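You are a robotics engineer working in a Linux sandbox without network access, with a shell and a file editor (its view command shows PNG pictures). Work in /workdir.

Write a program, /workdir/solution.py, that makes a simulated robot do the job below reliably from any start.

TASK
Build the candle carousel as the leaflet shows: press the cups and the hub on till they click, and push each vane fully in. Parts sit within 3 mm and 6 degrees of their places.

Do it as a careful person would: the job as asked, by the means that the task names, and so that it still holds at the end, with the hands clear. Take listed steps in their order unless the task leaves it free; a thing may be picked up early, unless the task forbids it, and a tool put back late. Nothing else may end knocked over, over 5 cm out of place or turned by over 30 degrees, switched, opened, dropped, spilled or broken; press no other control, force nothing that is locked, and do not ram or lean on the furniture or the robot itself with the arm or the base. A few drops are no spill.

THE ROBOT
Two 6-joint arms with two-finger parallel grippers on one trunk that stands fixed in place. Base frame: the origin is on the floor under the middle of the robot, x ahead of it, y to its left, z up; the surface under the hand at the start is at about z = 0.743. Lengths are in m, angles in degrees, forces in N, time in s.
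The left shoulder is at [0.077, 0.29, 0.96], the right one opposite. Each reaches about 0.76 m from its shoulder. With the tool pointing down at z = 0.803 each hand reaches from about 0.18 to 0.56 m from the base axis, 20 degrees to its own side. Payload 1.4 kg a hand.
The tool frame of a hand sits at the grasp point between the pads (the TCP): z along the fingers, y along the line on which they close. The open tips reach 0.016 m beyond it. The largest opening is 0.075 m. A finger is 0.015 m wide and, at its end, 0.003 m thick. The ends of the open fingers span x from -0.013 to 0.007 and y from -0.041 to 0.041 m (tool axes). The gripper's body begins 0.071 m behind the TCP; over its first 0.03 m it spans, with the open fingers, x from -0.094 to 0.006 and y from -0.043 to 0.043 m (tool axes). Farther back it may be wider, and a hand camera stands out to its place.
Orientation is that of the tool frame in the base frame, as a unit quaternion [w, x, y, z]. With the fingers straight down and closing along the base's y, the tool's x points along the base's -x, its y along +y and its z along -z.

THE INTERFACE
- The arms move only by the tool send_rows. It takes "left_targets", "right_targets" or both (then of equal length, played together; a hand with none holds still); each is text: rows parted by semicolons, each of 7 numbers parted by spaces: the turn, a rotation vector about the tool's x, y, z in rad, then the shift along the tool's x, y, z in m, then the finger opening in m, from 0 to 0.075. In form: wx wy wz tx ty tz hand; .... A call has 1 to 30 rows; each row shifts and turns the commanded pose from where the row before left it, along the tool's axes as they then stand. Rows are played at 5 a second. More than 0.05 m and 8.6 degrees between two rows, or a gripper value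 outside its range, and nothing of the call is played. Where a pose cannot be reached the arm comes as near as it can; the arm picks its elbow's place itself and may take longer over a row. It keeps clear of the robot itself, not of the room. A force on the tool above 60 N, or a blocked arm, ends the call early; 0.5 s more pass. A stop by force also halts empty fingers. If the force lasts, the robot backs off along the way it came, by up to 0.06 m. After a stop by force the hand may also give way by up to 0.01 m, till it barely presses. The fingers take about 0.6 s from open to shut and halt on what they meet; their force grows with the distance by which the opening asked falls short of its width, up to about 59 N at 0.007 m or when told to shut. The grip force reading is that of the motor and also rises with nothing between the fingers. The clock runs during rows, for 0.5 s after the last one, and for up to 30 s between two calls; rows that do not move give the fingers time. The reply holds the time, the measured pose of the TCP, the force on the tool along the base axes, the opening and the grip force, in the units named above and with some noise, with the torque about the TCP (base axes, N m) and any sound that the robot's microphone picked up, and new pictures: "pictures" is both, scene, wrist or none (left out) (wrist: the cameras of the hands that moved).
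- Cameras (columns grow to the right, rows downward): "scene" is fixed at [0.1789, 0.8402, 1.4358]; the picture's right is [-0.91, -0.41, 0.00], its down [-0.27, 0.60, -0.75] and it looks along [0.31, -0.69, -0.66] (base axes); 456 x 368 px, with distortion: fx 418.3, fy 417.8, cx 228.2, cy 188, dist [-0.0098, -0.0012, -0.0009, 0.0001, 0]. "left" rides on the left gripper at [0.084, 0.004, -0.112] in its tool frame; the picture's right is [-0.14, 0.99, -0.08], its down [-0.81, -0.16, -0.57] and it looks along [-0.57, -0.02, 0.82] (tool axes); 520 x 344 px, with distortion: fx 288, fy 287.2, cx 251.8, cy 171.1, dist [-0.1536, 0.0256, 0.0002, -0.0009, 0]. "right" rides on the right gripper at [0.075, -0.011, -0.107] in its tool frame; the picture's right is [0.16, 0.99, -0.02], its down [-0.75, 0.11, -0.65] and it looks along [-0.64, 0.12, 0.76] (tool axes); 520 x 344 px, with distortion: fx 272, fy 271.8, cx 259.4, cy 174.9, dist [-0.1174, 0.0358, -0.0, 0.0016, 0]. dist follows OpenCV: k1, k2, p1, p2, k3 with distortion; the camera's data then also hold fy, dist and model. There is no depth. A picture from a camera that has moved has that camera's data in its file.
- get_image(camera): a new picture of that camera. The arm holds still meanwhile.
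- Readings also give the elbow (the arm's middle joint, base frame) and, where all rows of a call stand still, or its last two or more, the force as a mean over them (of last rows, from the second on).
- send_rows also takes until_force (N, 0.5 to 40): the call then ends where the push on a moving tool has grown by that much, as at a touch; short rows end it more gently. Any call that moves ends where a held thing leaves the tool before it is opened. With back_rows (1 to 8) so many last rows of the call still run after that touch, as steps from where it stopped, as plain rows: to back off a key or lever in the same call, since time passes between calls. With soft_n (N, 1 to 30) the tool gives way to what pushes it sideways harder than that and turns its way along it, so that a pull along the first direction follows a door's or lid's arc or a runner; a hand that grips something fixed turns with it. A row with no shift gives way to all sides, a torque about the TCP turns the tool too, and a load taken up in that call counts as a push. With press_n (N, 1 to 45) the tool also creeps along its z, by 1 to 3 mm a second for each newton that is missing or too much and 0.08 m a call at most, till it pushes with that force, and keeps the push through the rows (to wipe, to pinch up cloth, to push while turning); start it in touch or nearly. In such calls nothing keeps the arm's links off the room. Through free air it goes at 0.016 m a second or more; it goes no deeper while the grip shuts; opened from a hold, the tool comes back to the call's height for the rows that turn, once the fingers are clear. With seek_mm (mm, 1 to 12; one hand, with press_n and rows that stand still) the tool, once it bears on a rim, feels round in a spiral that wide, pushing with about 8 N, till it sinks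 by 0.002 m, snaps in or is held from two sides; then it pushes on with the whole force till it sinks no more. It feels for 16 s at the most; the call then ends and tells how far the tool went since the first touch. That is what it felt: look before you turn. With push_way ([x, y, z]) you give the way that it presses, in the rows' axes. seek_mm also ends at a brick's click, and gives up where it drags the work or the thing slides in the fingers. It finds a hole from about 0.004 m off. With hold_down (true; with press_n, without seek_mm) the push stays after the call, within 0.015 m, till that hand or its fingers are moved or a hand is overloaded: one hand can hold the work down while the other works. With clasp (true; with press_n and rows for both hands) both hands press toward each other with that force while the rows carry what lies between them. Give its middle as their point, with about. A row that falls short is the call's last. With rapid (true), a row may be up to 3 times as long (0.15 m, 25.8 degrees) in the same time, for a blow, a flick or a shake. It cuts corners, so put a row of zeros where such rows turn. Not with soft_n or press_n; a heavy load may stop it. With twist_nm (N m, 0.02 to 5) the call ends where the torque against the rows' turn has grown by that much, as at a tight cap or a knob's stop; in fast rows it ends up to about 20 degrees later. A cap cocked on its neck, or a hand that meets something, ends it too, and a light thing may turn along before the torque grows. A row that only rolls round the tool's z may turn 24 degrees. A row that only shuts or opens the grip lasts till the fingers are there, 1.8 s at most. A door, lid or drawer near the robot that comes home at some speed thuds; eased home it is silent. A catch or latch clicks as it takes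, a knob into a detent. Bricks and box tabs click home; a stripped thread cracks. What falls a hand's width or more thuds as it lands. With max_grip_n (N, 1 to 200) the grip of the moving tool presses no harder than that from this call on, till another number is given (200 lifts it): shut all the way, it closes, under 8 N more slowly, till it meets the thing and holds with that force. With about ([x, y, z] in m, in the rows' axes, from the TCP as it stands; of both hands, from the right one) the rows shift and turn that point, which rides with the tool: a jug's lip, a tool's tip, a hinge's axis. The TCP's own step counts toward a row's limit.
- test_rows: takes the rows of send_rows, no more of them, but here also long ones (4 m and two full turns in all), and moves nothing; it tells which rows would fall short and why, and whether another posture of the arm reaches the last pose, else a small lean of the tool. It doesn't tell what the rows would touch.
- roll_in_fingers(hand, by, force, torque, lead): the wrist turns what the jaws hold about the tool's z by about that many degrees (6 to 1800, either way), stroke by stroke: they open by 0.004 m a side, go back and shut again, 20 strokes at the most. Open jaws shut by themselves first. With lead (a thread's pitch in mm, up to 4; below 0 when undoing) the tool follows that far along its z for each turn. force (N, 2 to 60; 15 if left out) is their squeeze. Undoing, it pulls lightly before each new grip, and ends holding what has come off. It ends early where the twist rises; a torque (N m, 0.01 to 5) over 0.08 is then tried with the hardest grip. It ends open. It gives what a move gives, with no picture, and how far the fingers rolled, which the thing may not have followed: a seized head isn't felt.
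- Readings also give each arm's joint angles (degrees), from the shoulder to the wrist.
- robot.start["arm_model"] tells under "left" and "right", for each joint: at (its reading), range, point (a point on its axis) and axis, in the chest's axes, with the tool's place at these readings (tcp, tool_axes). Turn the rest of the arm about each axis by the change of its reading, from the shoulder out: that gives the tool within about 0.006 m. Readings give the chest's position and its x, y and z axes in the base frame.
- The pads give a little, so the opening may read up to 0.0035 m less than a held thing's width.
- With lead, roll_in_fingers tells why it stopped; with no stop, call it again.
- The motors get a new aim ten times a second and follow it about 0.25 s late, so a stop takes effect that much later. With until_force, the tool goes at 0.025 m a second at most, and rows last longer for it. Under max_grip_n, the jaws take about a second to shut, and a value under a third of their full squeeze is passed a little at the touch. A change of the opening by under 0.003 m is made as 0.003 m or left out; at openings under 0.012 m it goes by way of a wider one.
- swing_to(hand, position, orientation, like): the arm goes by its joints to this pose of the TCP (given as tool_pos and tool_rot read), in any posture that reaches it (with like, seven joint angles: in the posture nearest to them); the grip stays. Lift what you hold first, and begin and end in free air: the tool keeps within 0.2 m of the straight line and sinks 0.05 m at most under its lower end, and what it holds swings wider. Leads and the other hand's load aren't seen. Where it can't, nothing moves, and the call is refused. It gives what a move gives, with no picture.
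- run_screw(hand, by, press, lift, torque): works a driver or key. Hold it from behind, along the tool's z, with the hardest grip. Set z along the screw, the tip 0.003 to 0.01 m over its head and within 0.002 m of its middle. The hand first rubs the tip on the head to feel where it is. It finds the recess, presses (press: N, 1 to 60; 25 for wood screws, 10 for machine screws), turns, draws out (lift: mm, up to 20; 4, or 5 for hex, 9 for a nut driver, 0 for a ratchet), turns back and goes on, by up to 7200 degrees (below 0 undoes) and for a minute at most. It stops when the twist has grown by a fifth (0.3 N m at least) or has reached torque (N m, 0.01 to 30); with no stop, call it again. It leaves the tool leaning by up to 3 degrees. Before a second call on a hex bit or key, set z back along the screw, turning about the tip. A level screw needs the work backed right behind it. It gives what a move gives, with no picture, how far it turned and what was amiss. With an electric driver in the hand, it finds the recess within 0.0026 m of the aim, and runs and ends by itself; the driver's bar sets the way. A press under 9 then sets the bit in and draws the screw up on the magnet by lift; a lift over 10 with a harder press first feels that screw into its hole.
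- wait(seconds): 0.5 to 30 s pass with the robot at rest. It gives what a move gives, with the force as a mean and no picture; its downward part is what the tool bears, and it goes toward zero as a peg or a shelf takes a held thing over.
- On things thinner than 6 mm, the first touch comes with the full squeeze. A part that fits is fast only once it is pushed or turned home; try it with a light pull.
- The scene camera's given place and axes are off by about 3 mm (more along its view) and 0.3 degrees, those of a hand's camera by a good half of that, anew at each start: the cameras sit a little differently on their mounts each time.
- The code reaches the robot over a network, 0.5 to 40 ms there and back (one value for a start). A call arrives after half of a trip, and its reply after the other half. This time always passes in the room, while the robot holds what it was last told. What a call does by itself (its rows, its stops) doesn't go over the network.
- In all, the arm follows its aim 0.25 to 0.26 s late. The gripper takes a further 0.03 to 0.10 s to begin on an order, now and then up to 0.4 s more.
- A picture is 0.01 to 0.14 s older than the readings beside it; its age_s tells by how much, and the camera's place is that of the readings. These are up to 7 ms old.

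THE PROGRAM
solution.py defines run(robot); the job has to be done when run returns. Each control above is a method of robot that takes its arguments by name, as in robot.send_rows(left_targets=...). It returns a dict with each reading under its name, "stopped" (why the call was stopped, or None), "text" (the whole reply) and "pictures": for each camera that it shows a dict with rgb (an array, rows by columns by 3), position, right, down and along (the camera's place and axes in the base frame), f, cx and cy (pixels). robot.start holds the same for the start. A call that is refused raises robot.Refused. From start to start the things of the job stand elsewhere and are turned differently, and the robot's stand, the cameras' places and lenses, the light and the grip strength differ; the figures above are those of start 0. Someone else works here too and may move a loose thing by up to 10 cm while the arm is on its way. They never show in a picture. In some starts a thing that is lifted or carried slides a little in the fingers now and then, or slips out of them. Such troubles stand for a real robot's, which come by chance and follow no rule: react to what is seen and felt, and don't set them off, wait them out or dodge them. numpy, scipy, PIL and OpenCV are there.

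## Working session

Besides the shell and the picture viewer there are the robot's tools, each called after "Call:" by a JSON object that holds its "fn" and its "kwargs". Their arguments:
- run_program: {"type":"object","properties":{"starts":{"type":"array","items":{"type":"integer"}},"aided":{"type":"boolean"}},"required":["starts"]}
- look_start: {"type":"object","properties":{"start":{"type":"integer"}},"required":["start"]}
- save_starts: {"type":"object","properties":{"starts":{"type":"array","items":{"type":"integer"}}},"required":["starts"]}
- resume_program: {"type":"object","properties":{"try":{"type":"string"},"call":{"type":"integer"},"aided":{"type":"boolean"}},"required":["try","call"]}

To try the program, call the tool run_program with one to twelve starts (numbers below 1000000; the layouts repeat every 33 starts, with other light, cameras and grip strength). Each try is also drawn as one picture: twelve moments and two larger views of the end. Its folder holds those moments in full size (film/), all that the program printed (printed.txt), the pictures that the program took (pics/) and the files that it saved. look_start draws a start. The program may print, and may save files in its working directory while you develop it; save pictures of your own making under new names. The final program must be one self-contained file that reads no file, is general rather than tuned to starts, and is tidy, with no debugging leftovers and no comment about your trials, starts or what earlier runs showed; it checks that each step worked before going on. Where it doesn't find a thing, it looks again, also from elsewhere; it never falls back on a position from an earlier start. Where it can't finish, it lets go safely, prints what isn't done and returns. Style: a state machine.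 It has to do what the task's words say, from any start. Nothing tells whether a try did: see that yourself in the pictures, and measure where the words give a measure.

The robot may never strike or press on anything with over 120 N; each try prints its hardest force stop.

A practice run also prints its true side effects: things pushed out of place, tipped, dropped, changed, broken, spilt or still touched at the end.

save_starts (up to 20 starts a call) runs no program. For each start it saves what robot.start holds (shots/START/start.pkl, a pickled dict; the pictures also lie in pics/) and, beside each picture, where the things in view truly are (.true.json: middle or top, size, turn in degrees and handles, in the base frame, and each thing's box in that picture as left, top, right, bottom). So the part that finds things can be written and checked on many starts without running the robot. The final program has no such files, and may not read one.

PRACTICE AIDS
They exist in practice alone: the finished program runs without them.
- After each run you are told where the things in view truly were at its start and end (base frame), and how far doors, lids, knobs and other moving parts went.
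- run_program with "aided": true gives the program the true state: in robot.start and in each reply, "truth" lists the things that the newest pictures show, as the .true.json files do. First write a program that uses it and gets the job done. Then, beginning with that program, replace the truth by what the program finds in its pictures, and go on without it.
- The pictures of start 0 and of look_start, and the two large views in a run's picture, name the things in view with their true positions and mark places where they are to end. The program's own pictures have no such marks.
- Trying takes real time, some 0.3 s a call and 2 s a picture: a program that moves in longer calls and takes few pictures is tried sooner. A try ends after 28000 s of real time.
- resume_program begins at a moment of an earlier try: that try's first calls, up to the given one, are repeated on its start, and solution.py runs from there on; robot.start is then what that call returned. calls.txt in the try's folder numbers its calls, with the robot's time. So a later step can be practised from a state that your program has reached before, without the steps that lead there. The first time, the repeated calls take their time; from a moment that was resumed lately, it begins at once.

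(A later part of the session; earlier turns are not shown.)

```bash
cd /workdir && cat src/c_parts.py
```

```text
# ---------------------------------------------------------------------------
# The kit's parts, each made of convex pieces, and how they are fitted to pictures.
# ---------------------------------------------------------------------------

def redness(colour):
    return (colour[..., 0] - colour[..., 1]) / (colour[..., 0] + colour[..., 1] + 10)


def greenness(colour):
    return -redness(colour)


def yellowness(colour):
    return (colour[..., 1] - colour[..., 2]) / (colour[..., 1] + colour[..., 2] + 10)


def lightness(colour):
    return 0.5 * np.log(colour.sum(-1) + 30)


def darkness(colour):
    return -lightness(colour)


class Piece:
    """A convex body or a flat face. Its cue is a measure of colour that is higher on it than beside it."""

    def __init__(self, corners, cue=None, weight=1.0, facing=None):
        self.corners, self.cue, self.weight, self.facing = np.array(corners, float) * MM, cue, weight, facing
        self.planes = np.unique(ConvexHull(self.corners).equations.round(6), axis=0) if facing is None else None

    def hides(self, points, eye):
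        start = points @ self.planes[:, :3].T + self.planes[:, 3] + 0.3 * MM
        rate = (eye - points) @ self.planes[:, :3].T + 1e-12
        cross = -start / rate
        return np.where(rate < 0, cross, 0).max(1) < np.where(rate > 0, cross, 1).min(1)

    def skin(self, step=2.5 * MM):
        low, high = self.corners.min(0), self.corners.max(0)
        axes = [np.linspace(a, b, int((b - a) / step) + 2) for a, b in zip(low, high)]
        grid = np.stack(np.meshgrid(*axes), -1).reshape(-1, 3)
        outside = grid @ self.planes[:, :3].T + self.planes[:, 3]
        gap, face = outside.max(1), outside.argmax(1)
        return (grid - gap[:, None] * self.planes[face, :3])[abs(gap) < step / 2]


def turned(*profile, at=(0, 0, 0)):
    """The corners of a round body, from its (radius, height) pairs in mm."""
    count = 4 * int(2.5 * np.sqrt(max(radius for radius, _ in profile)))
    return np.concatenate([ring(np.arange(count) * 2 * np.pi / count, radius, height) for radius, height in profile]) + at


def slab(outline, *heights):
    return [(x, y, z) for z in heights for x, y, *_ in outline]


STUDS = ring(np.arange(4) * 90 * DEG, 90, 18)
PEGS = ring(np.arange(3) * 120 * DEG, 43, 8)
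SLOT_SLANT = 35 * DEG
SLOTS = [turn(EZ, a) @ pose((36, 0, 14), EX * SLOT_SLANT) for a in np.arange(6) * 60 * DEG]
HEXAGON = ring((np.arange(6) + 0.5) * 60 * DEG, 41.57)
BLADE = [(x, y * way) for x, y in [(22, 8), (86, 22), (96, 19), (100, 11)] for way in (1, -1)]
TAB = [(x, y * way) for x, y in [(0, 6.5), (2, 8), (22, 8)] for way in (1, -1)]

SHAPES = {
    "foot": [Piece(turned((112, 0), (112, 14), (108.3, 18)), darkness, 0.6), Piece(turned((10.8, 18), (10.8, 23.6)), yellowness),
             Piece(turned((2.7, 23.6), (2.7, 73), (1.7, 74)))]
            + [Piece(turned((2.7, 0), (2.7, 6), (2.1, 7), at=stud), yellowness, 2.0) for stud in STUDS],
    "cup": [Piece(turned((11, 0), (11, 12)), yellowness, 0.7), Piece(turned((18, 12), (18, 13)), yellowness),
            Piece(turned((11.5, 13), (11.5, 28)), None, 0.7), Piece(turned((9.7, 28)), darkness, 0.7, EZ),
            Piece(turned((3.3, 0)), darkness, 3.0, -EZ)],
    "candle": [Piece(turned((8.2, 0), (9, 1), (9, 60), (4.3, 68.2)), redness)],
    "spindle": [Piece(turned((62, 0), (62, 8)), None, 0.5), Piece(turned((62, 8)), facing=EZ), Piece(turned((9, 8), (9, 188), (7.5, 190))),
                Piece(turned((3.9, 190), (3.9, 203), (2.8, 204.2)))]
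               + [Piece(turned((2.5, 0), (2.5, 7), (1.8, 8), at=peg), yellowness, 2.0) for peg in PEGS],
    "fir": [Piece(turned((9, 0), (9, 12.1)), None, 0.5), Piece(turned((14.5, 12.1), (14.5, 21.2), (8.8, 30.5)), greenness),
            Piece(turned((12.1, 30.5), (5.8, 43.6)), greenness), Piece(turned((8.5, 43.6), (0.9, 61.7)), greenness)],
    "hub": [Piece(slab(HEXAGON, 0, 28), None, 0.5), Piece(slab(HEXAGON, 28), facing=EZ),
            Piece(turned((11, 28), (11, 44), (8.9, 49.3), (3, 52.4)), redness)]
           + [Piece(carry(slot, slab([(0, -7.8), (0, 7.8)], -2.3, 2.3)), darkness, 2.0, slot[:3, 0]) for slot in SLOTS],
    "vane": [Piece(slab(outline, -2, 2), None, 0.5) for outline in (BLADE, TAB)]
            + [Piece(slab(outline, z), lightness, 1.0, EZ * np.sign(z)) for outline in (BLADE, TAB) for z in (-2, 2)],
}
SKINS = {kind: np.concatenate([p.skin() for p in pieces if p.planes is not None]) for kind, pieces in SHAPES.items()}

RESTING_TILTS = {"cup": (0, 60, 112, 180), "candle": (0, 90), "spindle": (0,), "fir": (0, 105), "hub": (0, 90), "vane": (0,)}


def resting_pose(kind, tilt, scale):
    """The pose of a part that lies tilted so, with its middle over the origin."""
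    skin = carry(turn(EY, tilt), SKINS[kind]) * scale
    return pose([*-skin.mean(0)[:2], -skin[:, 2].min()], EY * tilt)


Fitting = namedtuple("Fitting", "count base places outward depth clicks")
FITTINGS = {
    "cup": Fitting(4, "foot", pose(STUDS), EZ, 7, True),
    "candle": Fitting(4, "cup", [pose(14 * EZ)], EZ, 14, False),
    "spindle": Fitting(1, "foot", [pose(24 * EZ)], EZ, 50, False),
    "fir": Fitting(3, "spindle", pose(PEGS), EZ, 8, False),
    "hub": Fitting(1, "spindle", [pose(190 * EZ)], EZ, 14, True),
    "vane": Fitting(6, "hub", SLOTS @ pose(-20.4 * EX), EX, 20.4, False),
}


class Seat:
    """The place for a part on another one, or (with no base) on the table."""

    def __init__(self, kind, base, local):
        self.kind, self.base, self.local, self.part = kind, base, local, None

    @property
    def pose(self):
        return self.base.pose @ nudged(self.local, self.local[:3, 3] * (self.base.scale * MM - 1)) if self.base else self.local

    @property
    def outward(self):
        return self.pose[:3, :3] @ FITTINGS[self.kind].outward if self.base else EZ

    @property
    def depth(self):
        return FITTINGS[self.kind].depth * self.base.scale * MM if self.base else 0.0

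    @property
    def mouth(self):
        return self.pose[:3, 3] + self.outward * self.depth

    def way_left(self, part):
        return (part.place - self.pose[:3, 3]) @ self.outward

    @property
    def entrance(self):
        """Points that have to be seen to bring a part in."""
        across = np.cross(self.outward, EX + EZ / 3)
        return self.mouth + ring(range(6), 7 * MM, 4 * MM) @ [unit(across), unit(np.cross(self.outward, across)), self.outward]


class Part:
    def __init__(self, kind, at, scale):
        self.kind, self._pose, self.scale = kind, at, scale
        self.seat, self.missed, self.shifts = None, 0, 0
        self.seats = [Seat(name, self, local) for name, fitting in FITTINGS.items() if fitting.base == kind for local in fitting.places]

    @property
    def pose(self):
        return self._pose

    @pose.setter
    def pose(self, at):
        for rider in self.riders():
            rider.pose = at @ inverse(self._pose) @ rider.pose
        self._pose = at

    def riders(self):
        return [seat.part for seat in self.seats if seat.part]

    def family(self):
        return [self] + [member for rider in self.riders() for member in rider.family()]

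    @property
    def place(self):
        return self.pose[:3, 3]

    @property
    def fallen(self):
        return bool(tilt_of(self.pose) > 20 * DEG)

    def point(self, local):
        """Where a point of the part's drawing (in metres) is."""
        return carry(self.pose, np.asarray(local) * self.scale)

    def middle(self):
        return self.point(SKINS[self.kind].mean(0))

    def skin(self):
        return self.point(SKINS[self.kind])

    def hides(self, points, eye):
        points, eye = (carry(inverse(self.pose), p) / self.scale for p in (points, eye))
        hidden, along = np.zeros(len(points), bool), unit(eye - points)
        for piece in SHAPES[self.kind]:
            centre = piece.corners.mean(0)
            near = length(np.cross(centre - points, along)) < length(piece.corners - centre).max()
            if piece.planes is not None and near.any():
                hidden[near] |= piece.hides(points[near], eye)
        return hidden


def outline_of(part, view, others=(), spacing=3.0):
    """The visible points of the part's outlines: places, pixels, outward normals and piece numbers."""
    found = [(np.zeros((0, 3)), np.zeros((0, 3)), np.zeros(0, int))]
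    for number, piece in enumerate(SHAPES[part.kind]):
        corners = part.point(piece.corners)
        local = (corners - view.eye) @ view.camera[:3, :3]
        away = piece.facing is not None and unit(view.eye - corners.mean(0)) @ part.pose[:3, :3] @ piece.facing < 0.15
        corners, local = corners[local[:, 2] > 0.02], local[local[:, 2] > 0.02]
        if away or not piece.weight or len(corners) < 3:
            continue
        flat = local[:, :2] / local[:, 2:] * view.focal
        loop = cv2.convexHull(flat.astype(np.float32), returnPoints=False).ravel()
        loop = np.r_[loop, loop[0]]
        run = np.r_[0, np.cumsum(np.minimum(length(np.diff(flat[loop], axis=0)), 400))]
        count = int(np.clip(run[-1] / spacing, 10, 150))
        marks = np.interp((np.arange(count) + 0.5) / count * run[-1], run, np.arange(len(loop)))
        edge = np.minimum(marks.astype(int), len(loop) - 2)
        along = corners[loop[edge + 1]] - corners[loop[edge]]
        found.append((corners[loop[edge]] + (marks - edge)[:, None] * along, unit(along), np.full(count, number)))
    points, along, numbers = (np.concatenate(column) for column in zip(*found))
    pixels = view.project(points)
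    seen = sample(view.free, pixels) > 4
    if part.kind == "vane":
        seen &= abs(carry(inverse(part.pose), points)[:, 0] / part.scale - BLADE[0][0] * MM) > 0.01 * MM
    for other in {part, *others}:
        seen[seen] = ~other.hides(points[seen], view.eye)
    normals = unit(view.project(points + along * 0.1 * MM) - pixels)[:, ::-1] * (1, -1)
    return points[seen], pixels[seen], normals[seen], numbers[seen]


def edge_profiles(part, view, pixels, normals, numbers, reach):
    """How much like the part's edge the picture is at each half pixel along each normal, from 0 to 1."""
    steps = np.arange(-2 * reach - 4, 2 * reach + 5) / 2
    line = pixels[:, None] + normals[:, None] * steps[:, None]
    aside = (normals[:, ::-1] * (0.6, -0.6))[:, None]
    one, two = sample(view.colour, line + aside), sample(view.colour, line - aside)
    colour = (one + two) / 2
    gain = colour / (colour.mean(1, keepdims=True) + 1)
    light = colour * gain / 2
    slope = length(light[:, 5:-3] - light[:, 3:-5]) - 0.5 * length((one - two) * gain)[:, 4:-4]
    slope = np.maximum(slope, 0) * (sample(view.free, line[:, 4:-4]) > 3)
    for number, piece in enumerate(SHAPES[part.kind]):
        if piece.cue:
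            cue = piece.cue(colour[numbers == number])
            slope[numbers == number] *= np.clip((cue[:, :-8] - cue[:, 8:]) / 0.08, 0.05, 1)
    return slope / (slope + 8)


def freedoms(shift, tilt=(0, 0, 0), growth=0.0, axes=np.eye(3)):
    """The ways in which a pose is in doubt (mm and degrees along the axes), as columns."""
    doubt = np.diag(np.r_[np.multiply(shift, MM), np.multiply(tilt, DEG), growth])
    doubt[:6] = np.kron(np.eye(2), axes) @ doubt[:6]
    return doubt[:, doubt.any(0)]


def best_shift(profiles, rates, weights, reach):
    """A search for the change of pose that brings most of an outline onto edges."""
    random = np.random.default_rng(0)
    centres, rows = np.zeros((1, rates.shape[1])), np.arange(len(profiles))
    for spread, blur in ((1.3, 3.0), (0.5, 2.0), (0.2, 1.5), (0.08, 1.0)):
        soft = np.pad(ndimage.gaussian_filter1d(profiles, blur, axis=1) - profiles.mean(1, keepdims=True), ((0, 0), (1, 1)))
        tries = np.r_[centres, centres[random.integers(len(centres), size=400)] + spread * random.standard_normal((400, rates.shape[1]))]
        index = np.clip(np.round(2 * (tries @ rates.T + reach)).astype(int) + 1, 0, soft.shape[1] - 1)
        merit = soft[rows, index] @ weights / weights.sum() - 0.002 * (tries ** 2).sum(1)
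        centres = tries[np.argsort(-merit)[:8]]
    return centres[0]


def fit(doubts, views, others=(), slack=0.7 * MM):
    """Move the parts, each within its freedoms, till their outlines lie on the pictures' edges.

    Each camera may be off by slack. For each part, gives the share of its outline that found an edge.
    """
    if not views:
        return [0.0] * len(doubts)
    parts, starts = list(doubts), np.cumsum([0] + [ways.shape[1] for ways in doubts.values()])
    state = np.zeros(starts[-1] + 6 * len(views))
    origins = [(part.pose, part.scale, part.middle()) for part in parts]
    cameras, views = [view.camera for view in views], [copy.copy(view) for view in views]
    for stage in range(3):
        rates, lines, weights, owners = [], [], [], []
        for (i, part), (j, view) in itertools.product(enumerate(parts), enumerate(views)):
            points, pixels, normals, numbers = outline_of(part, view, [*parts, *others])
            pull = ((view.project(points[:, None] + np.eye(3) * 1e-5) - pixels[:, None]) * normals[:, None]).sum(2) / 1e-5
            rate = np.zeros((len(points), len(state)))
            twist = np.c_[pull, np.cross(points - part.middle(), pull), ((points - part.place) * pull).sum(1)]
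            rate[:, starts[i]:starts[i + 1]] = twist @ doubts[part]
            rate[:, starts[-1] + 6 * j:starts[-1] + 6 * j + 6] = -slack * np.c_[pull, 3 * np.cross(points - view.eye, pull)]
            rates.append(rate)
            lines.append((part, view, pixels, normals, numbers))
            weights.append(np.array([piece.weight for piece in SHAPES[part.kind]])[numbers])
            owners.append(np.full(len(points), i))
        rates, weights, owners = (np.concatenate(column) for column in (rates, weights, owners))
        if len(rates) < 8:
            return [0.0] * len(parts)
        reach = 4 if stage else int(np.clip(3 * np.percentile(length(rates), 90), 4, 45))
        profiles = np.concatenate([edge_profiles(*line, reach) for line in lines])
        steps, rows, change = np.arange(-2 * reach, 2 * reach + 1) / 2, np.arange(len(rates)), np.zeros(len(state))
        for i in range(len(parts) if stage == 0 else 0):
            mine = np.flatnonzero(owners == i)
            mine, columns = mine[::len(mine) // 700 + 1], slice(starts[i], starts[i + 1])
            if len(mine) >= 8:
                change[columns] = best_shift(profiles[mine], rates[mine, columns], weights[mine], reach)
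        peaks = profiles * (profiles >= ndimage.maximum_filter1d(profiles, 3, axis=1))
        for width in ((2.5, 2.0, 1.5), (2.0, 1.5, 1.2), (1.2, 1.0))[stage]:
            now = rates @ change
            best = (peaks ** 2 * np.exp(-0.5 * ((steps - now[:, None]) / width) ** 2))[:, 1:-1].argmax(1) + 1
            before, here, after = (profiles[rows, best + k] for k in (-1, 0, 1))
            edge = steps[best] + np.clip(0.25 * (after - before) / np.maximum(2 * here - before - after, 1e-6), -0.25, 0.25)
            match = np.clip(2.5 * peaks[rows, best] - 0.3, 0, 1) / (1 + ((edge - now) / width) ** 4)
            firm = rates.T * (2 * weights * match)
            change = np.linalg.solve(firm @ rates + np.eye(len(state)), firm @ edge - state)
        state += change
        for i, (part, (first, scale, middle)) in enumerate(zip(parts, origins)):
            twist = doubts[part] @ state[starts[i]:starts[i + 1]]
            part.pose, part.scale = pose(middle + twist[:3], twist[3:6]) @ pose(-middle) @ first, scale * (1 + twist[6])
        for view, camera, twist in zip(views, cameras, slack * state[starts[-1]:].reshape(-1, 6)):
            view.camera = nudged(camera, twist[:3], 3 * twist[3:])
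    return [(weights * match)[owners == i].sum() / (weights[owners == i].sum() + 5) for i in range(len(parts))]
```

```bash
cd /workdir && cat src/e_plan.py src/g_bench.py
```

```text
# ---------------------------------------------------------------------------
# Finding free ways for an arm.
# ---------------------------------------------------------------------------

BODY_SECTIONS = [((-1, -1), (0.125, 0.95)), ((-1, 0.74), (0.175, 0.86))]
ARM_GAP = 22 * MM
ROOMY = 25 * MM


class NoWay(Setback):
    """An arm found no free way, and has not moved."""


class Space:
    """The room that one arm has, with given finger width and load, among things and the other arm."""

    def __init__(self, arm, floor, cruise, parts, clutter, other_posture):
        self.arm, self.floor, self.cruise, self.parts = arm, floor, cruise, parts
        things = np.concatenate([clutter] + [part.skin() for part in parts])
        voxels = np.floor(things / (7 * MM)) @ (1, 1e3, 1e6)
        self.fine, self.coarse = (cKDTree(cloud, balanced_tree=False) for cloud in (things, things[np.unique(voxels, return_index=True)[1]]))
        centres, radii = arm.other.balls_at(other_posture)
        self.other = [(cKDTree(centres[radii == radius]), radius + ARM_GAP) for radius in set(radii)]
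        self.other_box = centres.min(0) - 0.13, centres.max(0) + 0.13
        self.load(max(arm.width, arm.opening), arm.held, arm.hold)

    def load(self, width, part=None, hold=None):
        self.links, self.centres, self.radii = self.arm.balls(width)
        if part:
            skin = carry(hold, SKINS[part.kind][::len(SKINS[part.kind]) // 250] * part.scale)
            self.links, self.radii = np.r_[self.links, [6] * len(skin)], np.r_[self.radii, [0] * len(skin)]
            self.centres = np.r_[self.centres, skin]
        return self

    def _spread(self, postures):
        """Where the balls are, and how far their centres are from the robot's trunk and the arm's own upper half."""
        links = self.arm.calibration.frames(postures)
        centres = np.empty((len(links), len(self.links), 3))
        for link in np.unique(self.links):
            mine = self.links == link
            centres[:, mine] = self.centres[mine] @ links[:, link, :3, :3].transpose(0, 2, 1) + links[:, None, link, :3, 3]
        upper = (centres - links[:, None, 1, :3, 3]) @ links[:, 1, :3, :3]
        upper[..., 2] -= np.clip(upper[..., 2], 0, LINKS[1, 2])
        own = [length(upper) - 55 * MM] + [length(centres[..., ::2] - centres[..., ::2].clip(*box)) for box in BODY_SECTIONS]
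        return centres, np.where(self.links == 6, np.min(own, 0), np.inf)

    def allows(self, aims):
        """Whether the motors may be aimed at these postures."""
        return joint_margin(aims).min() > 0 and (self._spread(aims)[1] > self.radii).all()

    def gaps(self, postures, enough=ROOMY):
        """How far the arm is from touching anything in each posture, as far as that is less than enough."""
        centres, own = self._spread(postures)
        gaps = np.minimum(centres[..., 2] - self.floor, own)
        thin, close = np.broadcast_to(self.radii < 5 * MM, gaps.shape), (centres == centres.clip(*self.other_box)).all(2)
        checks = [(self.fine, 0, thin, MM), (self.coarse, MM, ~thin, 0.04)] + [(*cloud, close, 0.04) for cloud in self.other]
        for tree, extra, chosen, largest in checks:
            if chosen.any():
                gaps[chosen] = np.minimum(gaps[chosen], tree.query(centres[chosen], distance_upper_bound=enough + extra + largest)[0] - extra)
        return np.minimum((gaps - self.radii).min(1), enough)

    def gap(self, *poses, enough=ROOMY):
        postures, margins = self.arm.calibration.posture(np.array(poses))
        return self.gaps(postures, enough).min() if margins.min() > 2 * DEG else -1.0

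    def hidden(self, points, tool):
        """The share of the points that parts hide from the hand's camera."""
        return np.any([part.hides(points, carry(tool, self.arm.lens)) for part in self.parts], 0).mean()

    def lowness(self, postures):
        """How far the hand or its load is below the height at which it should travel."""
        tools, mine = self.arm.calibration.frames(postures)[:, 6, 2], self.links == 6
        return np.maximum(self.cruise - tools[:, 3] - (tools[:, :3] @ self.centres[mine].T - self.radii[mine]).min(1), 0)

    def above(self, tool, height):
        """A pose of the tool that is up to this much higher, with a free straight way to it."""
        inward, need = unit((shoulder(self.arm.side) - tool[:3, 3]) * (1, 1, 0)), min(self.gap(tool) - MM, 5 * MM)
        for share, back in itertools.product((1, 0.6, 0.3), (0, 0.4, 0.8)):
            higher = nudged(tool, share * height * (EZ + back * inward))
            if self.arm.reaches(higher) and self.gap(*line(tool, higher, 0.012)[1:]) > need:
                return higher
        return tool

    def route(self, start, goal):
        """Postures, one a row, that lead from start to goal; near both, the way may be as narrow and low as it is there."""
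        def distance(a, b):
            return length((a - b) * (0.45, 0.45, 0.35, 0.22, 0.17, 0.12))

        def steps(a, b, stride):
            return np.linspace(a, b, int(distance(a, b) / stride) + 2)[1:]

        def free(a, b):
            postures = steps(a, b, 0.015)
            away = np.c_[distance(postures, start), distance(postures, goal)]
            need = np.minimum((end_gaps + 0.12 * care * away).min(1), ROOMY * care) - 2 * MM
            batches = np.array_split(random.permutation(len(postures)), len(postures) // 8 + 1)
            return ((self.lowness(postures) < np.maximum(end_lows - (care - 0.6) * away, 0).max(1) + 0.02).all()
                    and all((self.gaps(postures[batch]) > need[batch]).all() for batch in batches))

        end_gaps, end_lows, care = self.gaps([start, goal]), self.lowness([start, goal]), 1.0
        random = np.random.default_rng(0)
        trees, way = [[[start]], [[goal]]], [start, goal] if free(start, goal) else None
        for n in range(0 if way else 1500):
            care = max(1 - n / 1000, 0.35)
            mine, theirs = trees[n % 2], trees[1 - n % 2]
            lure = start + (goal - start) * random.random()
            lure[1:3] += ((-10 * DEG, 0) - lure[1:3]) * random.random()
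            lure = np.clip(lure + random.normal(0, min(5 + n / 10, 30) * DEG, 6), JOINT_LOW + 8 * DEG, JOINT_HIGH - 8 * DEG)
            branch = mine[distance(np.array([branch[-1] for branch in mine]), lure).argmin()]
            via = steps(branch[-1], lure, random.uniform(0.03, 0.2))[0]
            if abs(via[1:4].sum() - 60 * DEG) < 90 * DEG and via[2] > -60 * DEG and free(branch[-1], via):
                mine.append(branch + [via])
                rest = theirs[distance(np.array([branch[-1] for branch in theirs]), via).argmin()]
                if free(via, rest[-1]):
                    way = (mine[-1] + rest[::-1])[::-1 if n % 2 else 1]
                    break
        if way is None:
            raise NoWay(f"no free way for the {self.arm.side} arm")
        for i in range(len(way) - 2, 0, -1):
            if free(way[i - 1], way[i + 1]):
                del way[i]
        return np.concatenate([steps(a, b, 0.03) for a, b in zip(way, way[1:])])


# ---------------------------------------------------------------------------
# The bench: what is known of the scene, and moving and looking in it.
# ---------------------------------------------------------------------------

REST = np.array([20, -12, 10, 65, 0, 0]) * DEG
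TOUR = np.array([(-30, -25, 35, 40, -10, 30), (-35, 5, 5, 70, -5, -10), (-45, 25, -5, 65, 10, 20), (-50, 30, -20, 76, 35, -70),
                 (-35, 5, 20, 65, 20, -70), (-30, -15, 20, 70, 25, -70), (0, -20, 30, 70, -35, -75), (0, 5, 0, 70, -10, 10),
                 (-5, 0, 20, 75, 30, 35), (10, -20, 15, 75, 0, 55), (25, -20, 30, 65, -20, 75), (50, 10, 0, 70, -35, 50),
                 (40, 0, 5, 76, -25, -15), (30, -10, 45, 20, 10, -45)]) * DEG
GAZE = unit(np.array([-0.33, 0, 0.94]))
USUAL_TABLE = 0.743
TRAVEL_HEIGHT = 0.11


def mirrored(arm, posture):
    return posture * np.where(np.array(JOINT_AXES) == 1, 1, SIDES[arm.side])


def grid(low, high, step):
    return combinations(*(np.arange(a, b + step / 2, step) for a, b in zip(low, high))).T


class Bench:
    def __init__(self, robot):
        self.arms = []
        self.arms += [Arm(robot, side, self.arms) for side in SIDES]
        self.foot, self.parts, self.clutter = None, [], np.zeros((1, 3))
        self.table, self.scale = USUAL_TABLE, None
        self.unseen_height = 0.09
        self.borders, self.rails = None, None
        self.random = np.random.default_rng(0)

    def all(self, kind):
        return [part for part in self.parts if part.kind == kind]

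    def loose(self, *kinds):
        return [part for part in self.parts if part.kind in kinds and not part.seat]

    def astray(self):
        return [part for part in self.parts if part.missed > 1]

    def besides(self, part):
        return [thing for thing in self.parts + self.arms if thing is not part]

    def free_seats(self, kind):
        return [seat for part in self.foot.family() for seat in part.seats if seat.kind == kind and not seat.part]

    def undone(self):
        """How many parts of each kind are still to be fitted, in the leaflet's order."""
        counts = {kind: fitting.count - len(self.all(kind)) + len(self.loose(kind)) for kind, fitting in FITTINGS.items()}
        return {kind: count for kind, count in counts.items() if count}

    def resting(self, without=()):
        return [part for part in self.parts if part not in without and all(part is not arm.held for arm in self.arms)]

    def points(self, without=()):
        return np.concatenate([self.clutter] + [part.skin() for part in self.resting(without)])

    def inside(self, places):
        """How far the places lie within the patch of table over which the kit was spread."""
        return -(places[..., :2] @ self.borders[:, :2].T + self.borders[:, 2]).max(-1)

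    def space(self, arm, without=(), alone=False):
        return Space(arm, self.table + self.unseen_height - 3 * MM, self.table + TRAVEL_HEIGHT, self.resting(without),
                     self.clutter, mirrored(arm.other, REST) if alone else arm.other.posture)

    def go(self, arm, posture):
        arm.trim = np.zeros(6)
        arm.follow(self.space(arm).route(arm.posture, posture))

    def move(self, arm, goal):
        if not arm.reaches(goal, 0):
            raise Setback("a pose is out of reach")
        self.go(arm, arm.calibration.posture(goal)[0])

    def rise(self, arm, height):
        arm.glide(self.space(arm).above(arm.tool, height))

    def rest(self, arm):
        if abs(arm.posture - mirrored(arm, REST)).max() > 3 * DEG:
            self.go(arm, mirrored(arm, REST))

    def showing(self, part, views):
        """Those of the views in which the part should be well seen."""
        return [view for view in views if length(part.middle() - view.eye) < 0.6 and len(outline_of(part, view, self.besides(part))[0]) >= 25]

    def likeness(self, part, views):
        return likeness(part.kind, part.pose, part.scale, views, self.besides(part))

    def look(self, arm):
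        """A view from where the arm is. Counts for each loose part how many views in a row have failed to show it."""
        view = arm.look()
        for part in self.resting():
            if not part.seat and self.showing(part, [view]):
                part.missed = part.missed + 1 if self.likeness(part, [view]) < 0.25 else 0
        return view

    def viewpoints(self, arm, points, apart_from, distance, slope):
        """Poses of the hand for seeing the points from another side than the given views do, the best first."""
        target = points.mean(0)
        yaws, pitches, extras = combinations(np.arange(-90, 91, 15) * DEG, np.arange(0, 61, 10) * DEG, (0, 0.04, 0.09, 0.16, 0.25, 0.36))
        poses = hand_pose(target, arm.bearing(target) + yaws, pitches) @ pose(-arm.lens - np.outer(distance + extras, GAZE))
        sights = poses[:, :3, :3] @ GAZE
        costs = 4 * extras + 0.6 * abs(np.arcsin(-sights[:, 2]) - slope) + 0.05 * abs(yaws)
        costs += np.max([(sights @ unit(target - view.eye)) ** 2 for view in apart_from] or [0], 0)
        space, queue = self.space(arm), sorted((costs[number], number, False) for number in np.flatnonzero(arm.reaches(poses, 4 * DEG)))
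        while queue:
            cost, number, checked = heapq.heappop(queue)
            if checked:
                yield poses[number]
            elif space.gap(poses[number]) > 20 * MM:
                hidden = [thing.hides(points, carry(poses[number], arm.lens)) for thing in self.parts + [arm.other]]
                heapq.heappush(queue, (cost + 2 * np.any(hidden, 0).mean(), number, True))

    def look_at(self, arm, points, apart_from=(), distance=0.25, slope=50 * DEG):
        """A list with a view of the points, or an empty one if the arm can get none."""
        for at in itertools.islice(self.viewpoints(arm, np.atleast_2d(points), apart_from, distance, slope), 0, 30, 10):
            try:
                self.move(arm, at)
            except NoWay:
                continue
            return [self.look(arm)]
        return []

    def tour(self, wander):
        """Views of the whole table from many postures of both arms."""
        views = []
        for arm in self.arms:
            self.rest(arm.other)
            arm.spread()
            for posture in TOUR[::int(SIDES[arm.side])]:
                posture = mirrored(arm, posture) + wander * self.random.uniform(-1, 1, 6) * (1, 0, 0, 0.5, 1, 2)
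                if not self.parts or self.space(arm).gaps([posture])[0] > 20 * MM:
                    self.go(arm, posture)
                    views.append(arm.look())
        return views

    def get_bearings(self, overview):
        """Calibrate the arms, find the foot, which tells the table's height and the kit's size, and then the other parts."""
        marks, misfit = calibrate(overview.views, [arm.calibration for arm in self.arms])
        for self.foot in find_standing("foot", 1, overview, self.table, None, []) if misfit < 2 else ():
            self.parts, self.table, self.scale = [self.foot], self.foot.place[2], self.foot.scale
            for kind in ("spindle", "candle", "fir", "hub", "vane", "cup"):
                floor = self.table + RAIL_HEIGHT * self.scale * (kind == "vane")
                self.parts += find_standing(kind, FITTINGS[kind].count, overview, floor, self.scale, self.parts)
            self.map_surroundings(marks)

    def find_foot(self, overview):
        """Find the foot again, with all that it carries, if it has been moved. Tells whether its place is known."""
        if self.foot in self.astray():
            for found in find_standing("foot", 1, overview, self.table, self.scale, self.resting(self.foot.family())):
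                self.foot.pose, self.foot.missed = nudged(self.foot.pose, found.place - self.foot.place), 0
                for part in self.foot.family():
                    follow_turn(part, nearest_views(overview.views, part.place, 4), self.parts)
        return self.foot not in self.astray()

    def nearest_arms(self, place):
        return sorted(self.arms, key=lambda arm: length(place - shoulder(arm.side)) + bool(arm.held))

    def look_around(self, arm, place, distance, slopes):
        views = []
        self.rest(arm.other)
        arm.spread()
        for slope in slopes:
            views += self.look_at(arm, place, views, distance, slope * DEG)
        return views

    def trace(self, kind, overview):
        """Add a part that has strayed, if the overview and then closer looks show one. Tells whether they did."""
        scene = self.table, self.scale, self.resting(), self.free_seats(kind)
        for guess in find_strayed(kind, overview, *scene)[:2]:
            place = guess.middle()
            views = self.look_around(self.nearest_arms(place)[0], place, 0.2, (65, 40, 40)) + nearest_views(overview.views, place, 3)
            for part in find_strayed(kind, Overview(views, place[:2] - 0.13, place[:2] + 0.13), *scene):
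                self.parts.append(part)
                for seat in self.free_seats(kind):
                    if length(part.place - seat.pose[:3, 3]) < (14 if kind == "vane" else 4) * MM and not FITTINGS[kind].clicks:
                        part.seat, seat.part = seat, part
                return True
        return False

    def map_surroundings(self, marks):
        """Note the patch of table in use, the vanes' ribbed rest, and the marks seen on other things."""
        kit = np.concatenate([part.skin()[::3] for part in self.parts])
        self.borders = ConvexHull(kit[:, :2]).equations
        marks = marks[(marks[:, 2] > self.table) & (cKDTree(kit[:, :2]).query(marks[:, :2])[0] > 20 * MM)]
        marks = marks[(cKDTree(marks).query(marks, 3)[0][:, 2] < 40 * MM) & (self.inside(marks) < 0) & (marks[:, 0] > 0.2)]
        clouds = [self.clutter, marks]
        vanes = self.all("vane")
        if vanes:
            frame = pose(self.table * EZ, EZ * heading(np.mean([vane.pose[:3, 0] for vane in vanes], 0)))
            tabs = carry(inverse(frame), [vane.place for vane in vanes])[:, :2]
            low, high = tabs.min(0) - (0.01, 0.04), tabs.max(0) + (0.1 * self.scale + 0.015, 0.04)
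            ribs = itertools.product(np.add.outer(tabs[:, 0], RAILS * self.scale).ravel(), np.arange(low[1], high[1], 3 * MM))
            clouds += [carry(frame, grid([*low, MM], [*high, MM], 10 * MM)), carry(frame, [(x, y, RAIL_HEIGHT) for x, y in ribs])]
            self.rails = frame, tabs[:, 1].min(), tabs[:, 1].max()
        self.clutter = np.concatenate(clouds)

    def confirm(self, part, views, doubt):
        """Refine the part's pose, and make sure that the newest view shows it there."""
        tilt = 2 * (tilt_of(part.pose) > 10 * DEG)
        yaw = max(tilt, 0.7 * doubt * (part.kind not in ("cup", "candle", "fir")))
        fit({part: freedoms((doubt, doubt, 1.5), (tilt, tilt, yaw))}, views, self.besides(part))
        newest = self.showing(part, views)[-1:]
        if newest and self.likeness(part, newest) < 0.33:
            self.miss(part)
        self.check()

    def miss(self, part):
        (self.foot if part.seat else part).missed = 2

    def unseat(self, part):
        part.seat.part = part.seat = None
        self.miss(part)

    def check(self):
        for part in self.astray():
            raise Setback(f"a {part.kind} is not where it was")
```

```bash
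cd /workdir && cat src/h_jobs.py
```

```text
# ---------------------------------------------------------------------------
# Choosing the next job. Costs are rough measures of risk; 1 is about one more grip.
# ---------------------------------------------------------------------------

FULL_SQUEEZE, TAPER_SQUEEZE, LIGHT_SQUEEZE = 200, 15, 5
Job = namedtuple("Job", "manner arm part grip goal")


class Grip(namedtuple("Grip", "tool width cost squeeze room sink", defaults=[FULL_SQUEEZE, 18 * MM, 0.0])):
    """A way to hold a part. The tool's pose is in the part's frame; from there it may sink onto the support."""

    @property
    def opening(self):
        return self.width + self.room


# For each round part: the fingertips' height and reach past the axis, the width there (all in mm), a cost, and the
# squeeze. Tapered parts shoot out of a hard grip.
GRIP_PLACES = {
    "foot": [(32, 6, 5.4, 0, FULL_SQUEEZE)],
    "cup": [(17, 2, 23, 0, FULL_SQUEEZE)],
    "candle": [(26, 7, 18, 0, FULL_SQUEEZE), (48, 3, 18, 0.6, FULL_SQUEEZE)],
    "spindle": [(130, 8, 18, 0, FULL_SQUEEZE)],
    "fir": [(9, 3, 29, 0, FULL_SQUEEZE), (26.5, 3, 24.2, 1.5, TAPER_SQUEEZE), (39.5, 3, 17, 2.0, TAPER_SQUEEZE)],
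    "hub": [(31.5, 3, 22, 0, FULL_SQUEEZE)],
}
PITCHES = np.array([-55, -40, -25, 5, 13, 21, 29, 37, 45, 52, 58, 63, 68]) * DEG
# The height and the width at which a fallen part is taken from any side.
WAISTS = {"cup": (13.5, 36), "candle": (42, 18), "spindle": (110, 18), "fir": (17, 29), "hub": (39, 22)}
SPINS = turn(EZ, np.arange(24) * 15 * DEG)
SHUT_TIPS = np.concatenate([HAND_PIECES[0].skin(MM) * (1, way, 1) for way in (1, -1)])
FINGER_FACES = [((-9, 0, 7), (-24, 0, 19)), ((6.6, 0, 7), (24, 0, -1)), ((-1, 4, 7), (0, 24, 4)), ((-1, -4, 7), (0, -24, 4))]
BACK = pose(-45 * MM * EZ)
HOVER = 32 * MM
HOOK_ROOM = 4.5 * MM
FIRM_PUSH = 46
NEVER = 99.0
REGRIP = 2.5


def corner_grips(scale, yaw):
    """Grips across a vane where it is widest, the hand looking toward the heading yaw."""
    return [Grip(hand_pose(np.array((86 * scale, 0, 3 + 3 * abs(lean))) * MM, yaw, lean) @ pose(np.array((-2.5 - 4 * lean, 0, -16)) * MM),
                 43.5 * scale * MM, 4 * (lean - 8 * DEG) ** 2 - 1.3, room=9 * MM, sink=8 * MM) for lean in np.arange(-16, 33, 8) * DEG]


def grips_of(kind, scale):
    """The grips with which a part can be fitted."""
    if kind == "vane":
        return corner_grips(scale, np.pi)
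    return [Grip(hand_pose(EZ * (height * scale + past * np.cos(pitch) + 4 * abs(np.sin(pitch))) * MM, 0, pitch)
                 @ pose((-3 * MM, 0, (past - 16) * MM)), width * scale * MM, cost + abs(pitch - 30 * DEG) / (100 * DEG), squeeze)
            for height, past, width, cost, squeeze in GRIP_PLACES[kind] for pitch in PITCHES]


def spare_grips(part):
    """Further grips, for moving a part that lies awkwardly."""
    if part.kind == "vane":
        return corner_grips(part.scale, 0)
    height, width = np.multiply(WAISTS[part.kind], part.scale * MM)
    return [Grip(hand_pose(height * EZ, 0, pitch) @ pose((-2 * MM, 0, -12 * MM)), width, REGRIP, room=12 * MM)
            for pitch in np.arange(-180, 180, 8) * DEG if part.fallen and abs(abs(pitch) - tilt_of(part.pose)) < 55 * DEG]


def hooks_of(vane, pull):
    """The ways to set the fingertips behind a vane's long edge, each with the pose into which it turns the vane.

    Both tips side by side set that edge square to the pull; shut and sideways they reach farther.
    """
    side, hooks = -np.sign(vane.pose[:3, 1] @ pull), []
    edge = pose(np.array((74, 19.4 * side, 0)) * vane.scale * MM, EZ * side * 102.3 * DEG)
    square = pose((vane.pose @ edge)[:3, 3], EZ * heading(-pull))
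    for pitch, roll in itertools.product(np.arange(20, 61, 5) * DEG, (0, -90 * DEG, 90 * DEG)):
        tool = hand_pose((0, 14 * MM * side, -6 * MM), 0, pitch, roll) @ pose(-FINGER_TIP[0] + 4.5 * MM * EX * bool(roll))
        points = carry(tool, SHUT_TIPS)
        tool = square @ nudged(tool, (HOOK_ROOM - points[abs(points[:, 2]) < 2 * MM, 0].min()) * EX)
        hooks.append((Grip(inverse(vane.pose) @ tool, 0.0, pitch + abs(roll), room=24 * MM * (not roll)),
                      vane.pose if roll else square @ inverse(edge)))
    return hooks


def prods_of(vane):
    """The ways to set a face of the shut fingers before the outer end of a fitted vane, and the stroke that pushes it in.

    A drooping vane jams unless its end is lifted on the way.
    """
    seat, run_up = vane.seat, vane.seat.way_left(vane) + 8 * MM
    way = 0.6 * EZ - seat.outward
    start = pose(carry(seat.pose, 0.1 * vane.scale * EX) - 3 * MM * EZ - run_up * way, EZ * heading(seat.outward)) @ turn(EY, 4 * DEG)
    prods = []
    for (point, normal), roll in itertools.product(FINGER_FACES, np.arange(-75, 46, 15) * DEG):
        face, across = pose(np.multiply(point, MM)), unit(np.cross(EZ, normal))
        face[:3, :3] = np.c_[-unit(np.array(normal)), across, unit(np.cross(across, normal))]
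        prods.append(Grip(inverse(vane.pose) @ start @ turn(EX, -roll) @ inverse(face), 0.0, (roll + 0.2) ** 2, room=0.0))
    return prods, (run_up + 5 * MM) * way


def easiest(space, tools, costs, way_out, to_see=None, pressing=False, limit=NEVER):
    """Of tool poses to work in, come to and leave again: the cost and the number of the best."""
    arm = space.arm
    postures, margins = zip(*(arm.calibration.posture(poses) for poses in (tools, tools @ BACK, pose(way_out) @ tools)))
    postures, margin = np.array(postures), np.min(margins, 0)
    costs = costs + (postures[0, :, 4:] ** 2) @ (0.5, 0.1) + np.clip(1 - margin / (10 * DEG), 0, 1) + NEVER * (margin < 1.5 * DEG)
    if pressing:
        costs = costs + (np.maximum(FIRM_PUSH - arm.lasting_push(postures[0]), 0) / 12) ** 2
    least, best = NEVER, 0
    for number in np.argsort(costs):
        if costs[number] >= min(least, limit):
            break
        gap = space.gaps(postures[:, number], 10 * MM).min()
        cost = costs[number] + (10 * MM - gap) / (4 * MM) + NEVER * (gap < 2 * MM)
        if cost < least and to_see is not None:
            cost += space.hidden(to_see, tools[number])
        if pressing and cost < least:
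            posture = postures[0, number]
            cost += 3 * (not space.allows(posture - arm.calibration.values[0] + np.outer((10, 22, 34, FIRM_PUSH), arm.bend(posture))))
        if cost < least:
            least, best = cost, number
    return least, best


def spins_of(kind):
    return SPINS[:1] if kind == "vane" else SPINS


def seating(space, seat, grips, limit=NEVER):
    """The best of the grips for bringing a part onto a seat: cost, grip, and the part's turn on the seat."""
    grips, spins = [grip for grip in grips if grip.cost < NEVER] or grips, spins_of(seat.kind)
    tools = np.concatenate([nudged(seat.pose, 3 * MM * EZ * (not seat.base)) @ spins @ grip.tool for grip in grips])
    cost, number = easiest(space.load(max(grip.opening for grip in grips)), tools,
                           np.repeat([grip.cost for grip in grips], len(spins)), seat.outward * (seat.depth + HOVER),
                           seat.entrance, bool(seat.base) and FITTINGS[seat.kind].clicks, limit)
    return cost, grips[number // len(spins)], spins[number % len(spins)]


def cheapest(options):
    cost, choice = min(options, key=lambda option: option[0], default=(NEVER, None))
    return choice if cost < NEVER else None


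class Planner:
    def __init__(self, bench):
        self.bench, self.site, self.whim = bench, None, 0.0

    def varied(self, grips):
        """After setbacks the costs are shaken, so that the same thing is not tried again and again."""
        return [grip._replace(cost=grip.cost + self.whim * self.bench.random.random()) for grip in grips]

    def pickings(self, arm, part, at=None, without=(), spare=()):
        """Each grip, turned round the part as suits the arm best, with the cost of taking the part that way."""
        space, spins, found = self.bench.space(arm, [part, *without], True), spins_of(part.kind), []
        for grip in self.varied([*grips_of(part.kind, part.scale), *spare]):
            tools = (part.pose if at is None else at) @ spins @ grip.tool
            cost, number = easiest(space.load(grip.opening), tools, grip.cost + 2 * abs(tools[:, 2, 1]), 20 * MM * EZ)
            found.append(grip._replace(tool=spins[number] @ grip.tool, cost=cost))
        return found

    def choose_site(self):
        """Where the foot should stand: near both arms, clear of the vanes, with few parts in its way there."""
        bench, foot = self.bench, self.bench.foot
        small = bench.loose("cup", "candle", "spindle", "fir", "hub")
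        sites = np.r_[[foot.place[:2]], grid((0.36, -0.25), (0.7, 0.2), 0.01)]
        paths = np.linspace(foot.place[:2], sites, 12)
        fixed = cKDTree(bench.points([*foot.family(), *small])[:, :2]).query(paths)[0]
        costs = NEVER * ((bench.inside(sites) < 0.07) | (fixed.min(0) < min(0.125 * bench.scale, fixed[0, 0] - MM)))
        costs += 0.7 * (length(sites - sites[0]) > 0) + length(sites - sites[0])
        costs += sum(self.obstructs(part, paths) for part in small)
        reaches = np.array([length(sites - shoulder(side)[:2]) for side in SIDES])
        costs += (np.maximum(reaches.min(0) - 0.45, 0) / 0.03) ** 2 + ((np.maximum(reaches - 0.52, 0) / 0.06) ** 2).sum(0)
        for vane in bench.loose("vane"):
            costs += (np.maximum(0.3 - length(sites - vane.middle()[:2]), 0) / 0.04) ** 2
        return sites[costs.argmin()]

    def obstructs(self, part, paths):
        """For each path of the foot, whether it comes closer to the part than is safe."""
        gaps = cKDTree(part.skin()[::4, :2]).query(paths)[0] - 0.112 * self.bench.scale
        return gaps.min(0) < np.minimum(10 * MM, gaps[0] - MM)

    def spots(self, part, near):
        """Free places on the table for a part, with costs; those at a handy distance from the given arms are cheap."""
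        bench = self.bench
        places, skin = grid((0.26, -0.5), (0.66, 0.5), 0.01), SKINS[part.kind] - SKINS[part.kind].mean(0)
        radius = length(skin[:, :2 + part.fallen]).max() * part.scale
        room = cKDTree(bench.points([part])[::3, :2]).query(places)[0] - radius
        lane = np.linspace(bench.foot.place[:2], bench.foot.place[:2] if self.site is None else self.site, 12)
        room = np.minimum(room, cKDTree(lane).query(places)[0] - 0.125 * bench.scale - radius)
        costs = np.maximum(0.06 - room, 0) / 0.03 + NEVER * ((room < 0.015) | (bench.inside(places) < min(radius, 0.04)))
        costs += sum((abs(length(places - shoulder(arm.side)[:2]) - 0.42) / 0.12) ** 2 for arm in near)
        for _ in range(8):
            place = places[costs.argmin()]
            if costs.min() < NEVER:
                yield costs.min(), np.array([*place, bench.table])
            costs = costs + NEVER * (length(places - place) < 0.05)

    def berths(self, part, arm, taker):
        """Seats on the table, with costs. A fallen part that cannot be stood up at once is laid crosswise before the taker."""
        tilts = [tilt for tilt in RESTING_TILTS[part.kind] if tilt * DEG < tilt_of(part.pose) + 25 * DEG]
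        for (cost, place), (stage, tilt) in itertools.product(self.spots(part, {arm, taker}), enumerate(tilts)):
            for yaw in (100, 140, 180, 220, 260) if part.kind == "vane" else (100, 260) if tilt else (0,):
                at = pose(place, EZ * (taker.bearing(place) + yaw * DEG)) @ resting_pose(part.kind, tilt * DEG, part.scale)
                yield cost + 2 * REGRIP * stage, Seat(part.kind, None, at)

    def shift(self, part, taker=None):
        """Jobs, with costs, that put the part on a free spot, which the taker reaches if there is one."""
        least = NEVER
        for arm in self.bench.arms:
            grips, space = self.pickings(arm, part, spare=spare_grips(part)), self.bench.space(arm, [part], True)
            for extra, berth in self.berths(part, arm, taker or arm) if min(grip.cost for grip in grips) < NEVER else ():
                cost, grip, _ = seating(space, berth, grips, least - extra)
                if cost + extra < least:
                    spare = spare_grips(part) if tilt_of(berth.pose) > DEG else ()
                    again = min(grip.cost for grip in self.pickings(taker or arm, part, berth.pose, spare=spare))
                    if again < (NEVER if spare else REGRIP - 1):
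                        least = min(least, cost + extra + max(again, 0))
                        yield cost + extra + max(again, 0), Job("carry", arm, part, grip, berth)

    def unblock(self, part):
        """Jobs that take away a neighbour which keeps the hands from the part."""
        for other in self.bench.loose("cup", "candle", "spindle", "fir", "hub"):
            if other is not part and length(other.place - part.place) < 0.25:
                if min(grip.cost for arm in self.bench.arms for grip in self.pickings(arm, part, without=[other])) < NEVER:
                    yield from self.shift(other)

    def slide(self, part, goal, manner="slide", grips=None, arms=None):
        """Jobs that move the part to the goal without lifting it."""
        path, spins = line(part.pose, goal, 0.03), spins_of(part.kind)
        for arm in arms or self.bench.arms:
            start, way = (self.bench.space(arm, without, True) for without in ([part], part.family()))
            for grip in self.varied(grips or grips_of(part.kind, part.scale)):
                tools = path[:, None] @ spins @ grip.tool
                postures, margins = (np.array(column) for column in zip(*map(arm.calibration.posture, tools)))
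                costs = grip.cost + postures[-1, :, 4:] ** 2 @ (0.5, 0.1) + NEVER * (margins.min(0) < 3 * DEG)
                costs += NEVER * ~arm.reaches(tools[-1] @ BACK)
                for number in np.flatnonzero(costs < NEVER):
                    costs[number] += NEVER * (way.load(grip.opening).gaps(postures[1:, number], 6 * MM).min() < 4 * MM)
                cost, number = easiest(start.load(grip.opening), tools[0], costs, 0 * EZ)
                yield cost, Job(manner, arm, part, grip._replace(tool=spins[number] @ grip.tool), goal)

    def spin(self, part, angle):
        """Jobs that turn the part by the angle, or by as much of it as one grip can."""
        angle /= np.ceil(abs(angle) / (91 * DEG))
        for share in (1, 0.5):
            for cost, job in self.slide(part, part.pose @ turn(EZ, share * angle)):
                yield cost / share + 1 / share, job._replace(grip=job.grip._replace(squeeze=LIGHT_SQUEEZE)) if part.seat else job

    def rake(self, vane, arm):
        """Jobs that draw a vane along the rails to where the arm can take it."""
        frame, first, last = self.bench.rails
        toward = np.sign((shoulder(arm.side) - vane.place) @ frame[:3, 1])
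        now = carry(inverse(frame), vane.place)[1]
        others = cKDTree(np.concatenate([part.skin()[::3] for part in self.bench.parts if part is not vane]))
        hooks = [(hook, left) for hook, left in hooks_of(vane, toward * frame[:3, 1]) if arm.reaches(vane.pose @ hook.tool)]
        for distance in np.arange(0.005, toward * ((last if toward > 0 else first) - now) + 0.012, 0.01):
            stroke, again = toward * distance * frame[:3, 1], {}
            for hook, left in hooks:
                end = nudged(left, stroke)
                if (hook.room or 0.02 < distance < 0.06) and others.query(carry(end, SKINS["vane"][::5] * vane.scale))[0].min() > 8 * MM:
                    if hook.room not in again:
                        again[hook.room] = min(REGRIP + 0.5, *(grip.cost for grip in self.pickings(arm, vane, end)))
                    for cost, job in self.slide(vane, nudged(vane.pose, stroke), "rake", [hook], [arm]):
                        yield cost + 2 * again[hook.room] - 2 * distance, job._replace(goal=(stroke, end))

    def prod(self, vanes):
        """The job that pushes one of these vanes back in, or else one that turns them into reach."""
        options = []
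        for vane, arm in itertools.product(vanes, self.bench.arms):
            prods, stroke = prods_of(vane)
            tools = vane.pose @ [prod.tool for prod in prods]
            costs = [prod.cost for prod in self.varied(prods)] + NEVER * ~arm.reaches(pose(stroke) @ tools)
            cost, number = easiest(self.bench.space(arm, (), True).load(0), tools, costs, 0 * EZ)
            options.append((cost, Job("prod", arm, vane, prods[number], stroke)))
        return cheapest(options) or cheapest(self.spin(vanes[0].seat.base, 90 * DEG))

    def fetch(self, parts, arm):
        """Jobs that bring one of the parts to where the arm can take it well."""
        jobs = [option for part in parts for option in self.shift(part, arm)]
        jobs += [option for part in parts if part.kind == "vane" for option in self.rake(part, arm)]
        return jobs if cheapest(jobs) else [option for part in parts for option in self.unblock(part)]

    def best_turn(self, table, seats, arm, grips, limit):
        """The cost of seating a part with one of the grips, if below the limit, and the turn that the table needs first."""
        start, least, best = table.pose, NEVER, 0
        for angle in np.outer(np.arange(0, 181, 15), (DEG, -DEG)).ravel()[1:None if FITTINGS[seats[0].kind].count > 1 else 2]:
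            effort = bool(angle) + abs(angle) / (180 * DEG)
            if effort + min(grip.cost for grip in grips) < min(least, limit) - 0.2:
                table.pose = start @ turn(EZ, angle)
                space = self.bench.space(arm, (), True)
                cost = effort + min(seating(space, seat, grips, min(least, limit) - effort)[0] for seat in seats)
                if cost < min(least, limit) - 0.2:
                    least, best = cost, angle
        table.pose = start
        return least, best

    def options(self, kind, parts):
        """Costs of the ways to fit one of these parts, each with a function that gives its first job."""
        bench, seats, found, pickings = self.bench, self.bench.free_seats(kind), [], {}
        table = bench.foot if kind == "candle" else seats[0].base
        for arm in bench.arms:
            space, pickings[arm] = bench.space(arm, (), True), [self.pickings(arm, part) for part in parts]
            for (part, grips), seat in itertools.product(zip(parts, pickings[arm]), seats):
                cost, grip, _ = seating(space, seat, grips)
                found.append((cost, lambda job=Job("carry", arm, part, grip, seat): job))
        for arm in bench.arms:
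            grips = [min(alike, key=lambda grip: grip.cost) for alike in zip(*pickings[arm])]
            cost, angle = self.best_turn(table, seats, arm, grips, min(cost for cost, _ in found))
            job = cheapest(self.spin(table, angle)) if angle else None
            found += [(cost, lambda job=job: job)] if job else []
        regrip, limit = REGRIP * (1 + min(part.shifts for part in parts)), min(cost for cost, _ in found)
        handy = [grip._replace(cost=max(grip.cost, 0) + regrip) for grip in grips_of(kind, bench.scale)]
        return found + [(self.best_turn(table, seats, arm, handy, limit)[0], lambda arm=arm: cheapest(self.fetch(parts, arm)))
                        for arm in bench.arms]

    def next_job(self, kind):
        bench, foot = self.bench, self.bench.foot
        if self.site is None:
            self.site = self.choose_site()
        if bench.loose("spindle") and length(self.site - foot.place[:2]) > 15 * MM:
            lane = np.linspace(foot.place[:2], self.site, 12)
            blocking = [part for part in bench.loose("cup", "candle", "spindle", "fir", "hub") if self.obstructs(part, lane)]
            moves = [option for part in blocking for option in self.shift(part)]
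            # On its way the foot is turned, so that a gap between the candles will face the nearer arm.
            toward = min((shoulder(side)[:2] - self.site for side in SIDES), key=length)
            angle = wrap(heading(toward) - heading(foot.pose[:3, 0]) - 45 * DEG, 90 * DEG)
            goal = nudged(foot.pose, [*(self.site - foot.place[:2]), 0], EZ * angle)
            job = cheapest(moves if blocking else self.slide(foot, goal))
            if job:
                return job
        self.site = foot.place[:2]
        groups = [bench.loose(kind)]
        if kind == "vane":
            # The row beside the carousel goes first, before fitted vanes hang over it.
            gaps = [abs((vane.middle() - foot.place) @ bench.rails[0][:3, 0]) for vane in groups[0]]
            groups.insert(0, [vane for vane, gap in zip(groups[0], gaps) if gap < min(gaps) + 0.06])
        plans = (plan for parts in groups for cost, plan in sorted(self.options(kind, parts), key=lambda option: option[0]) if cost < NEVER)
        return next(filter(None, (plan() for plan in plans)), None)
```

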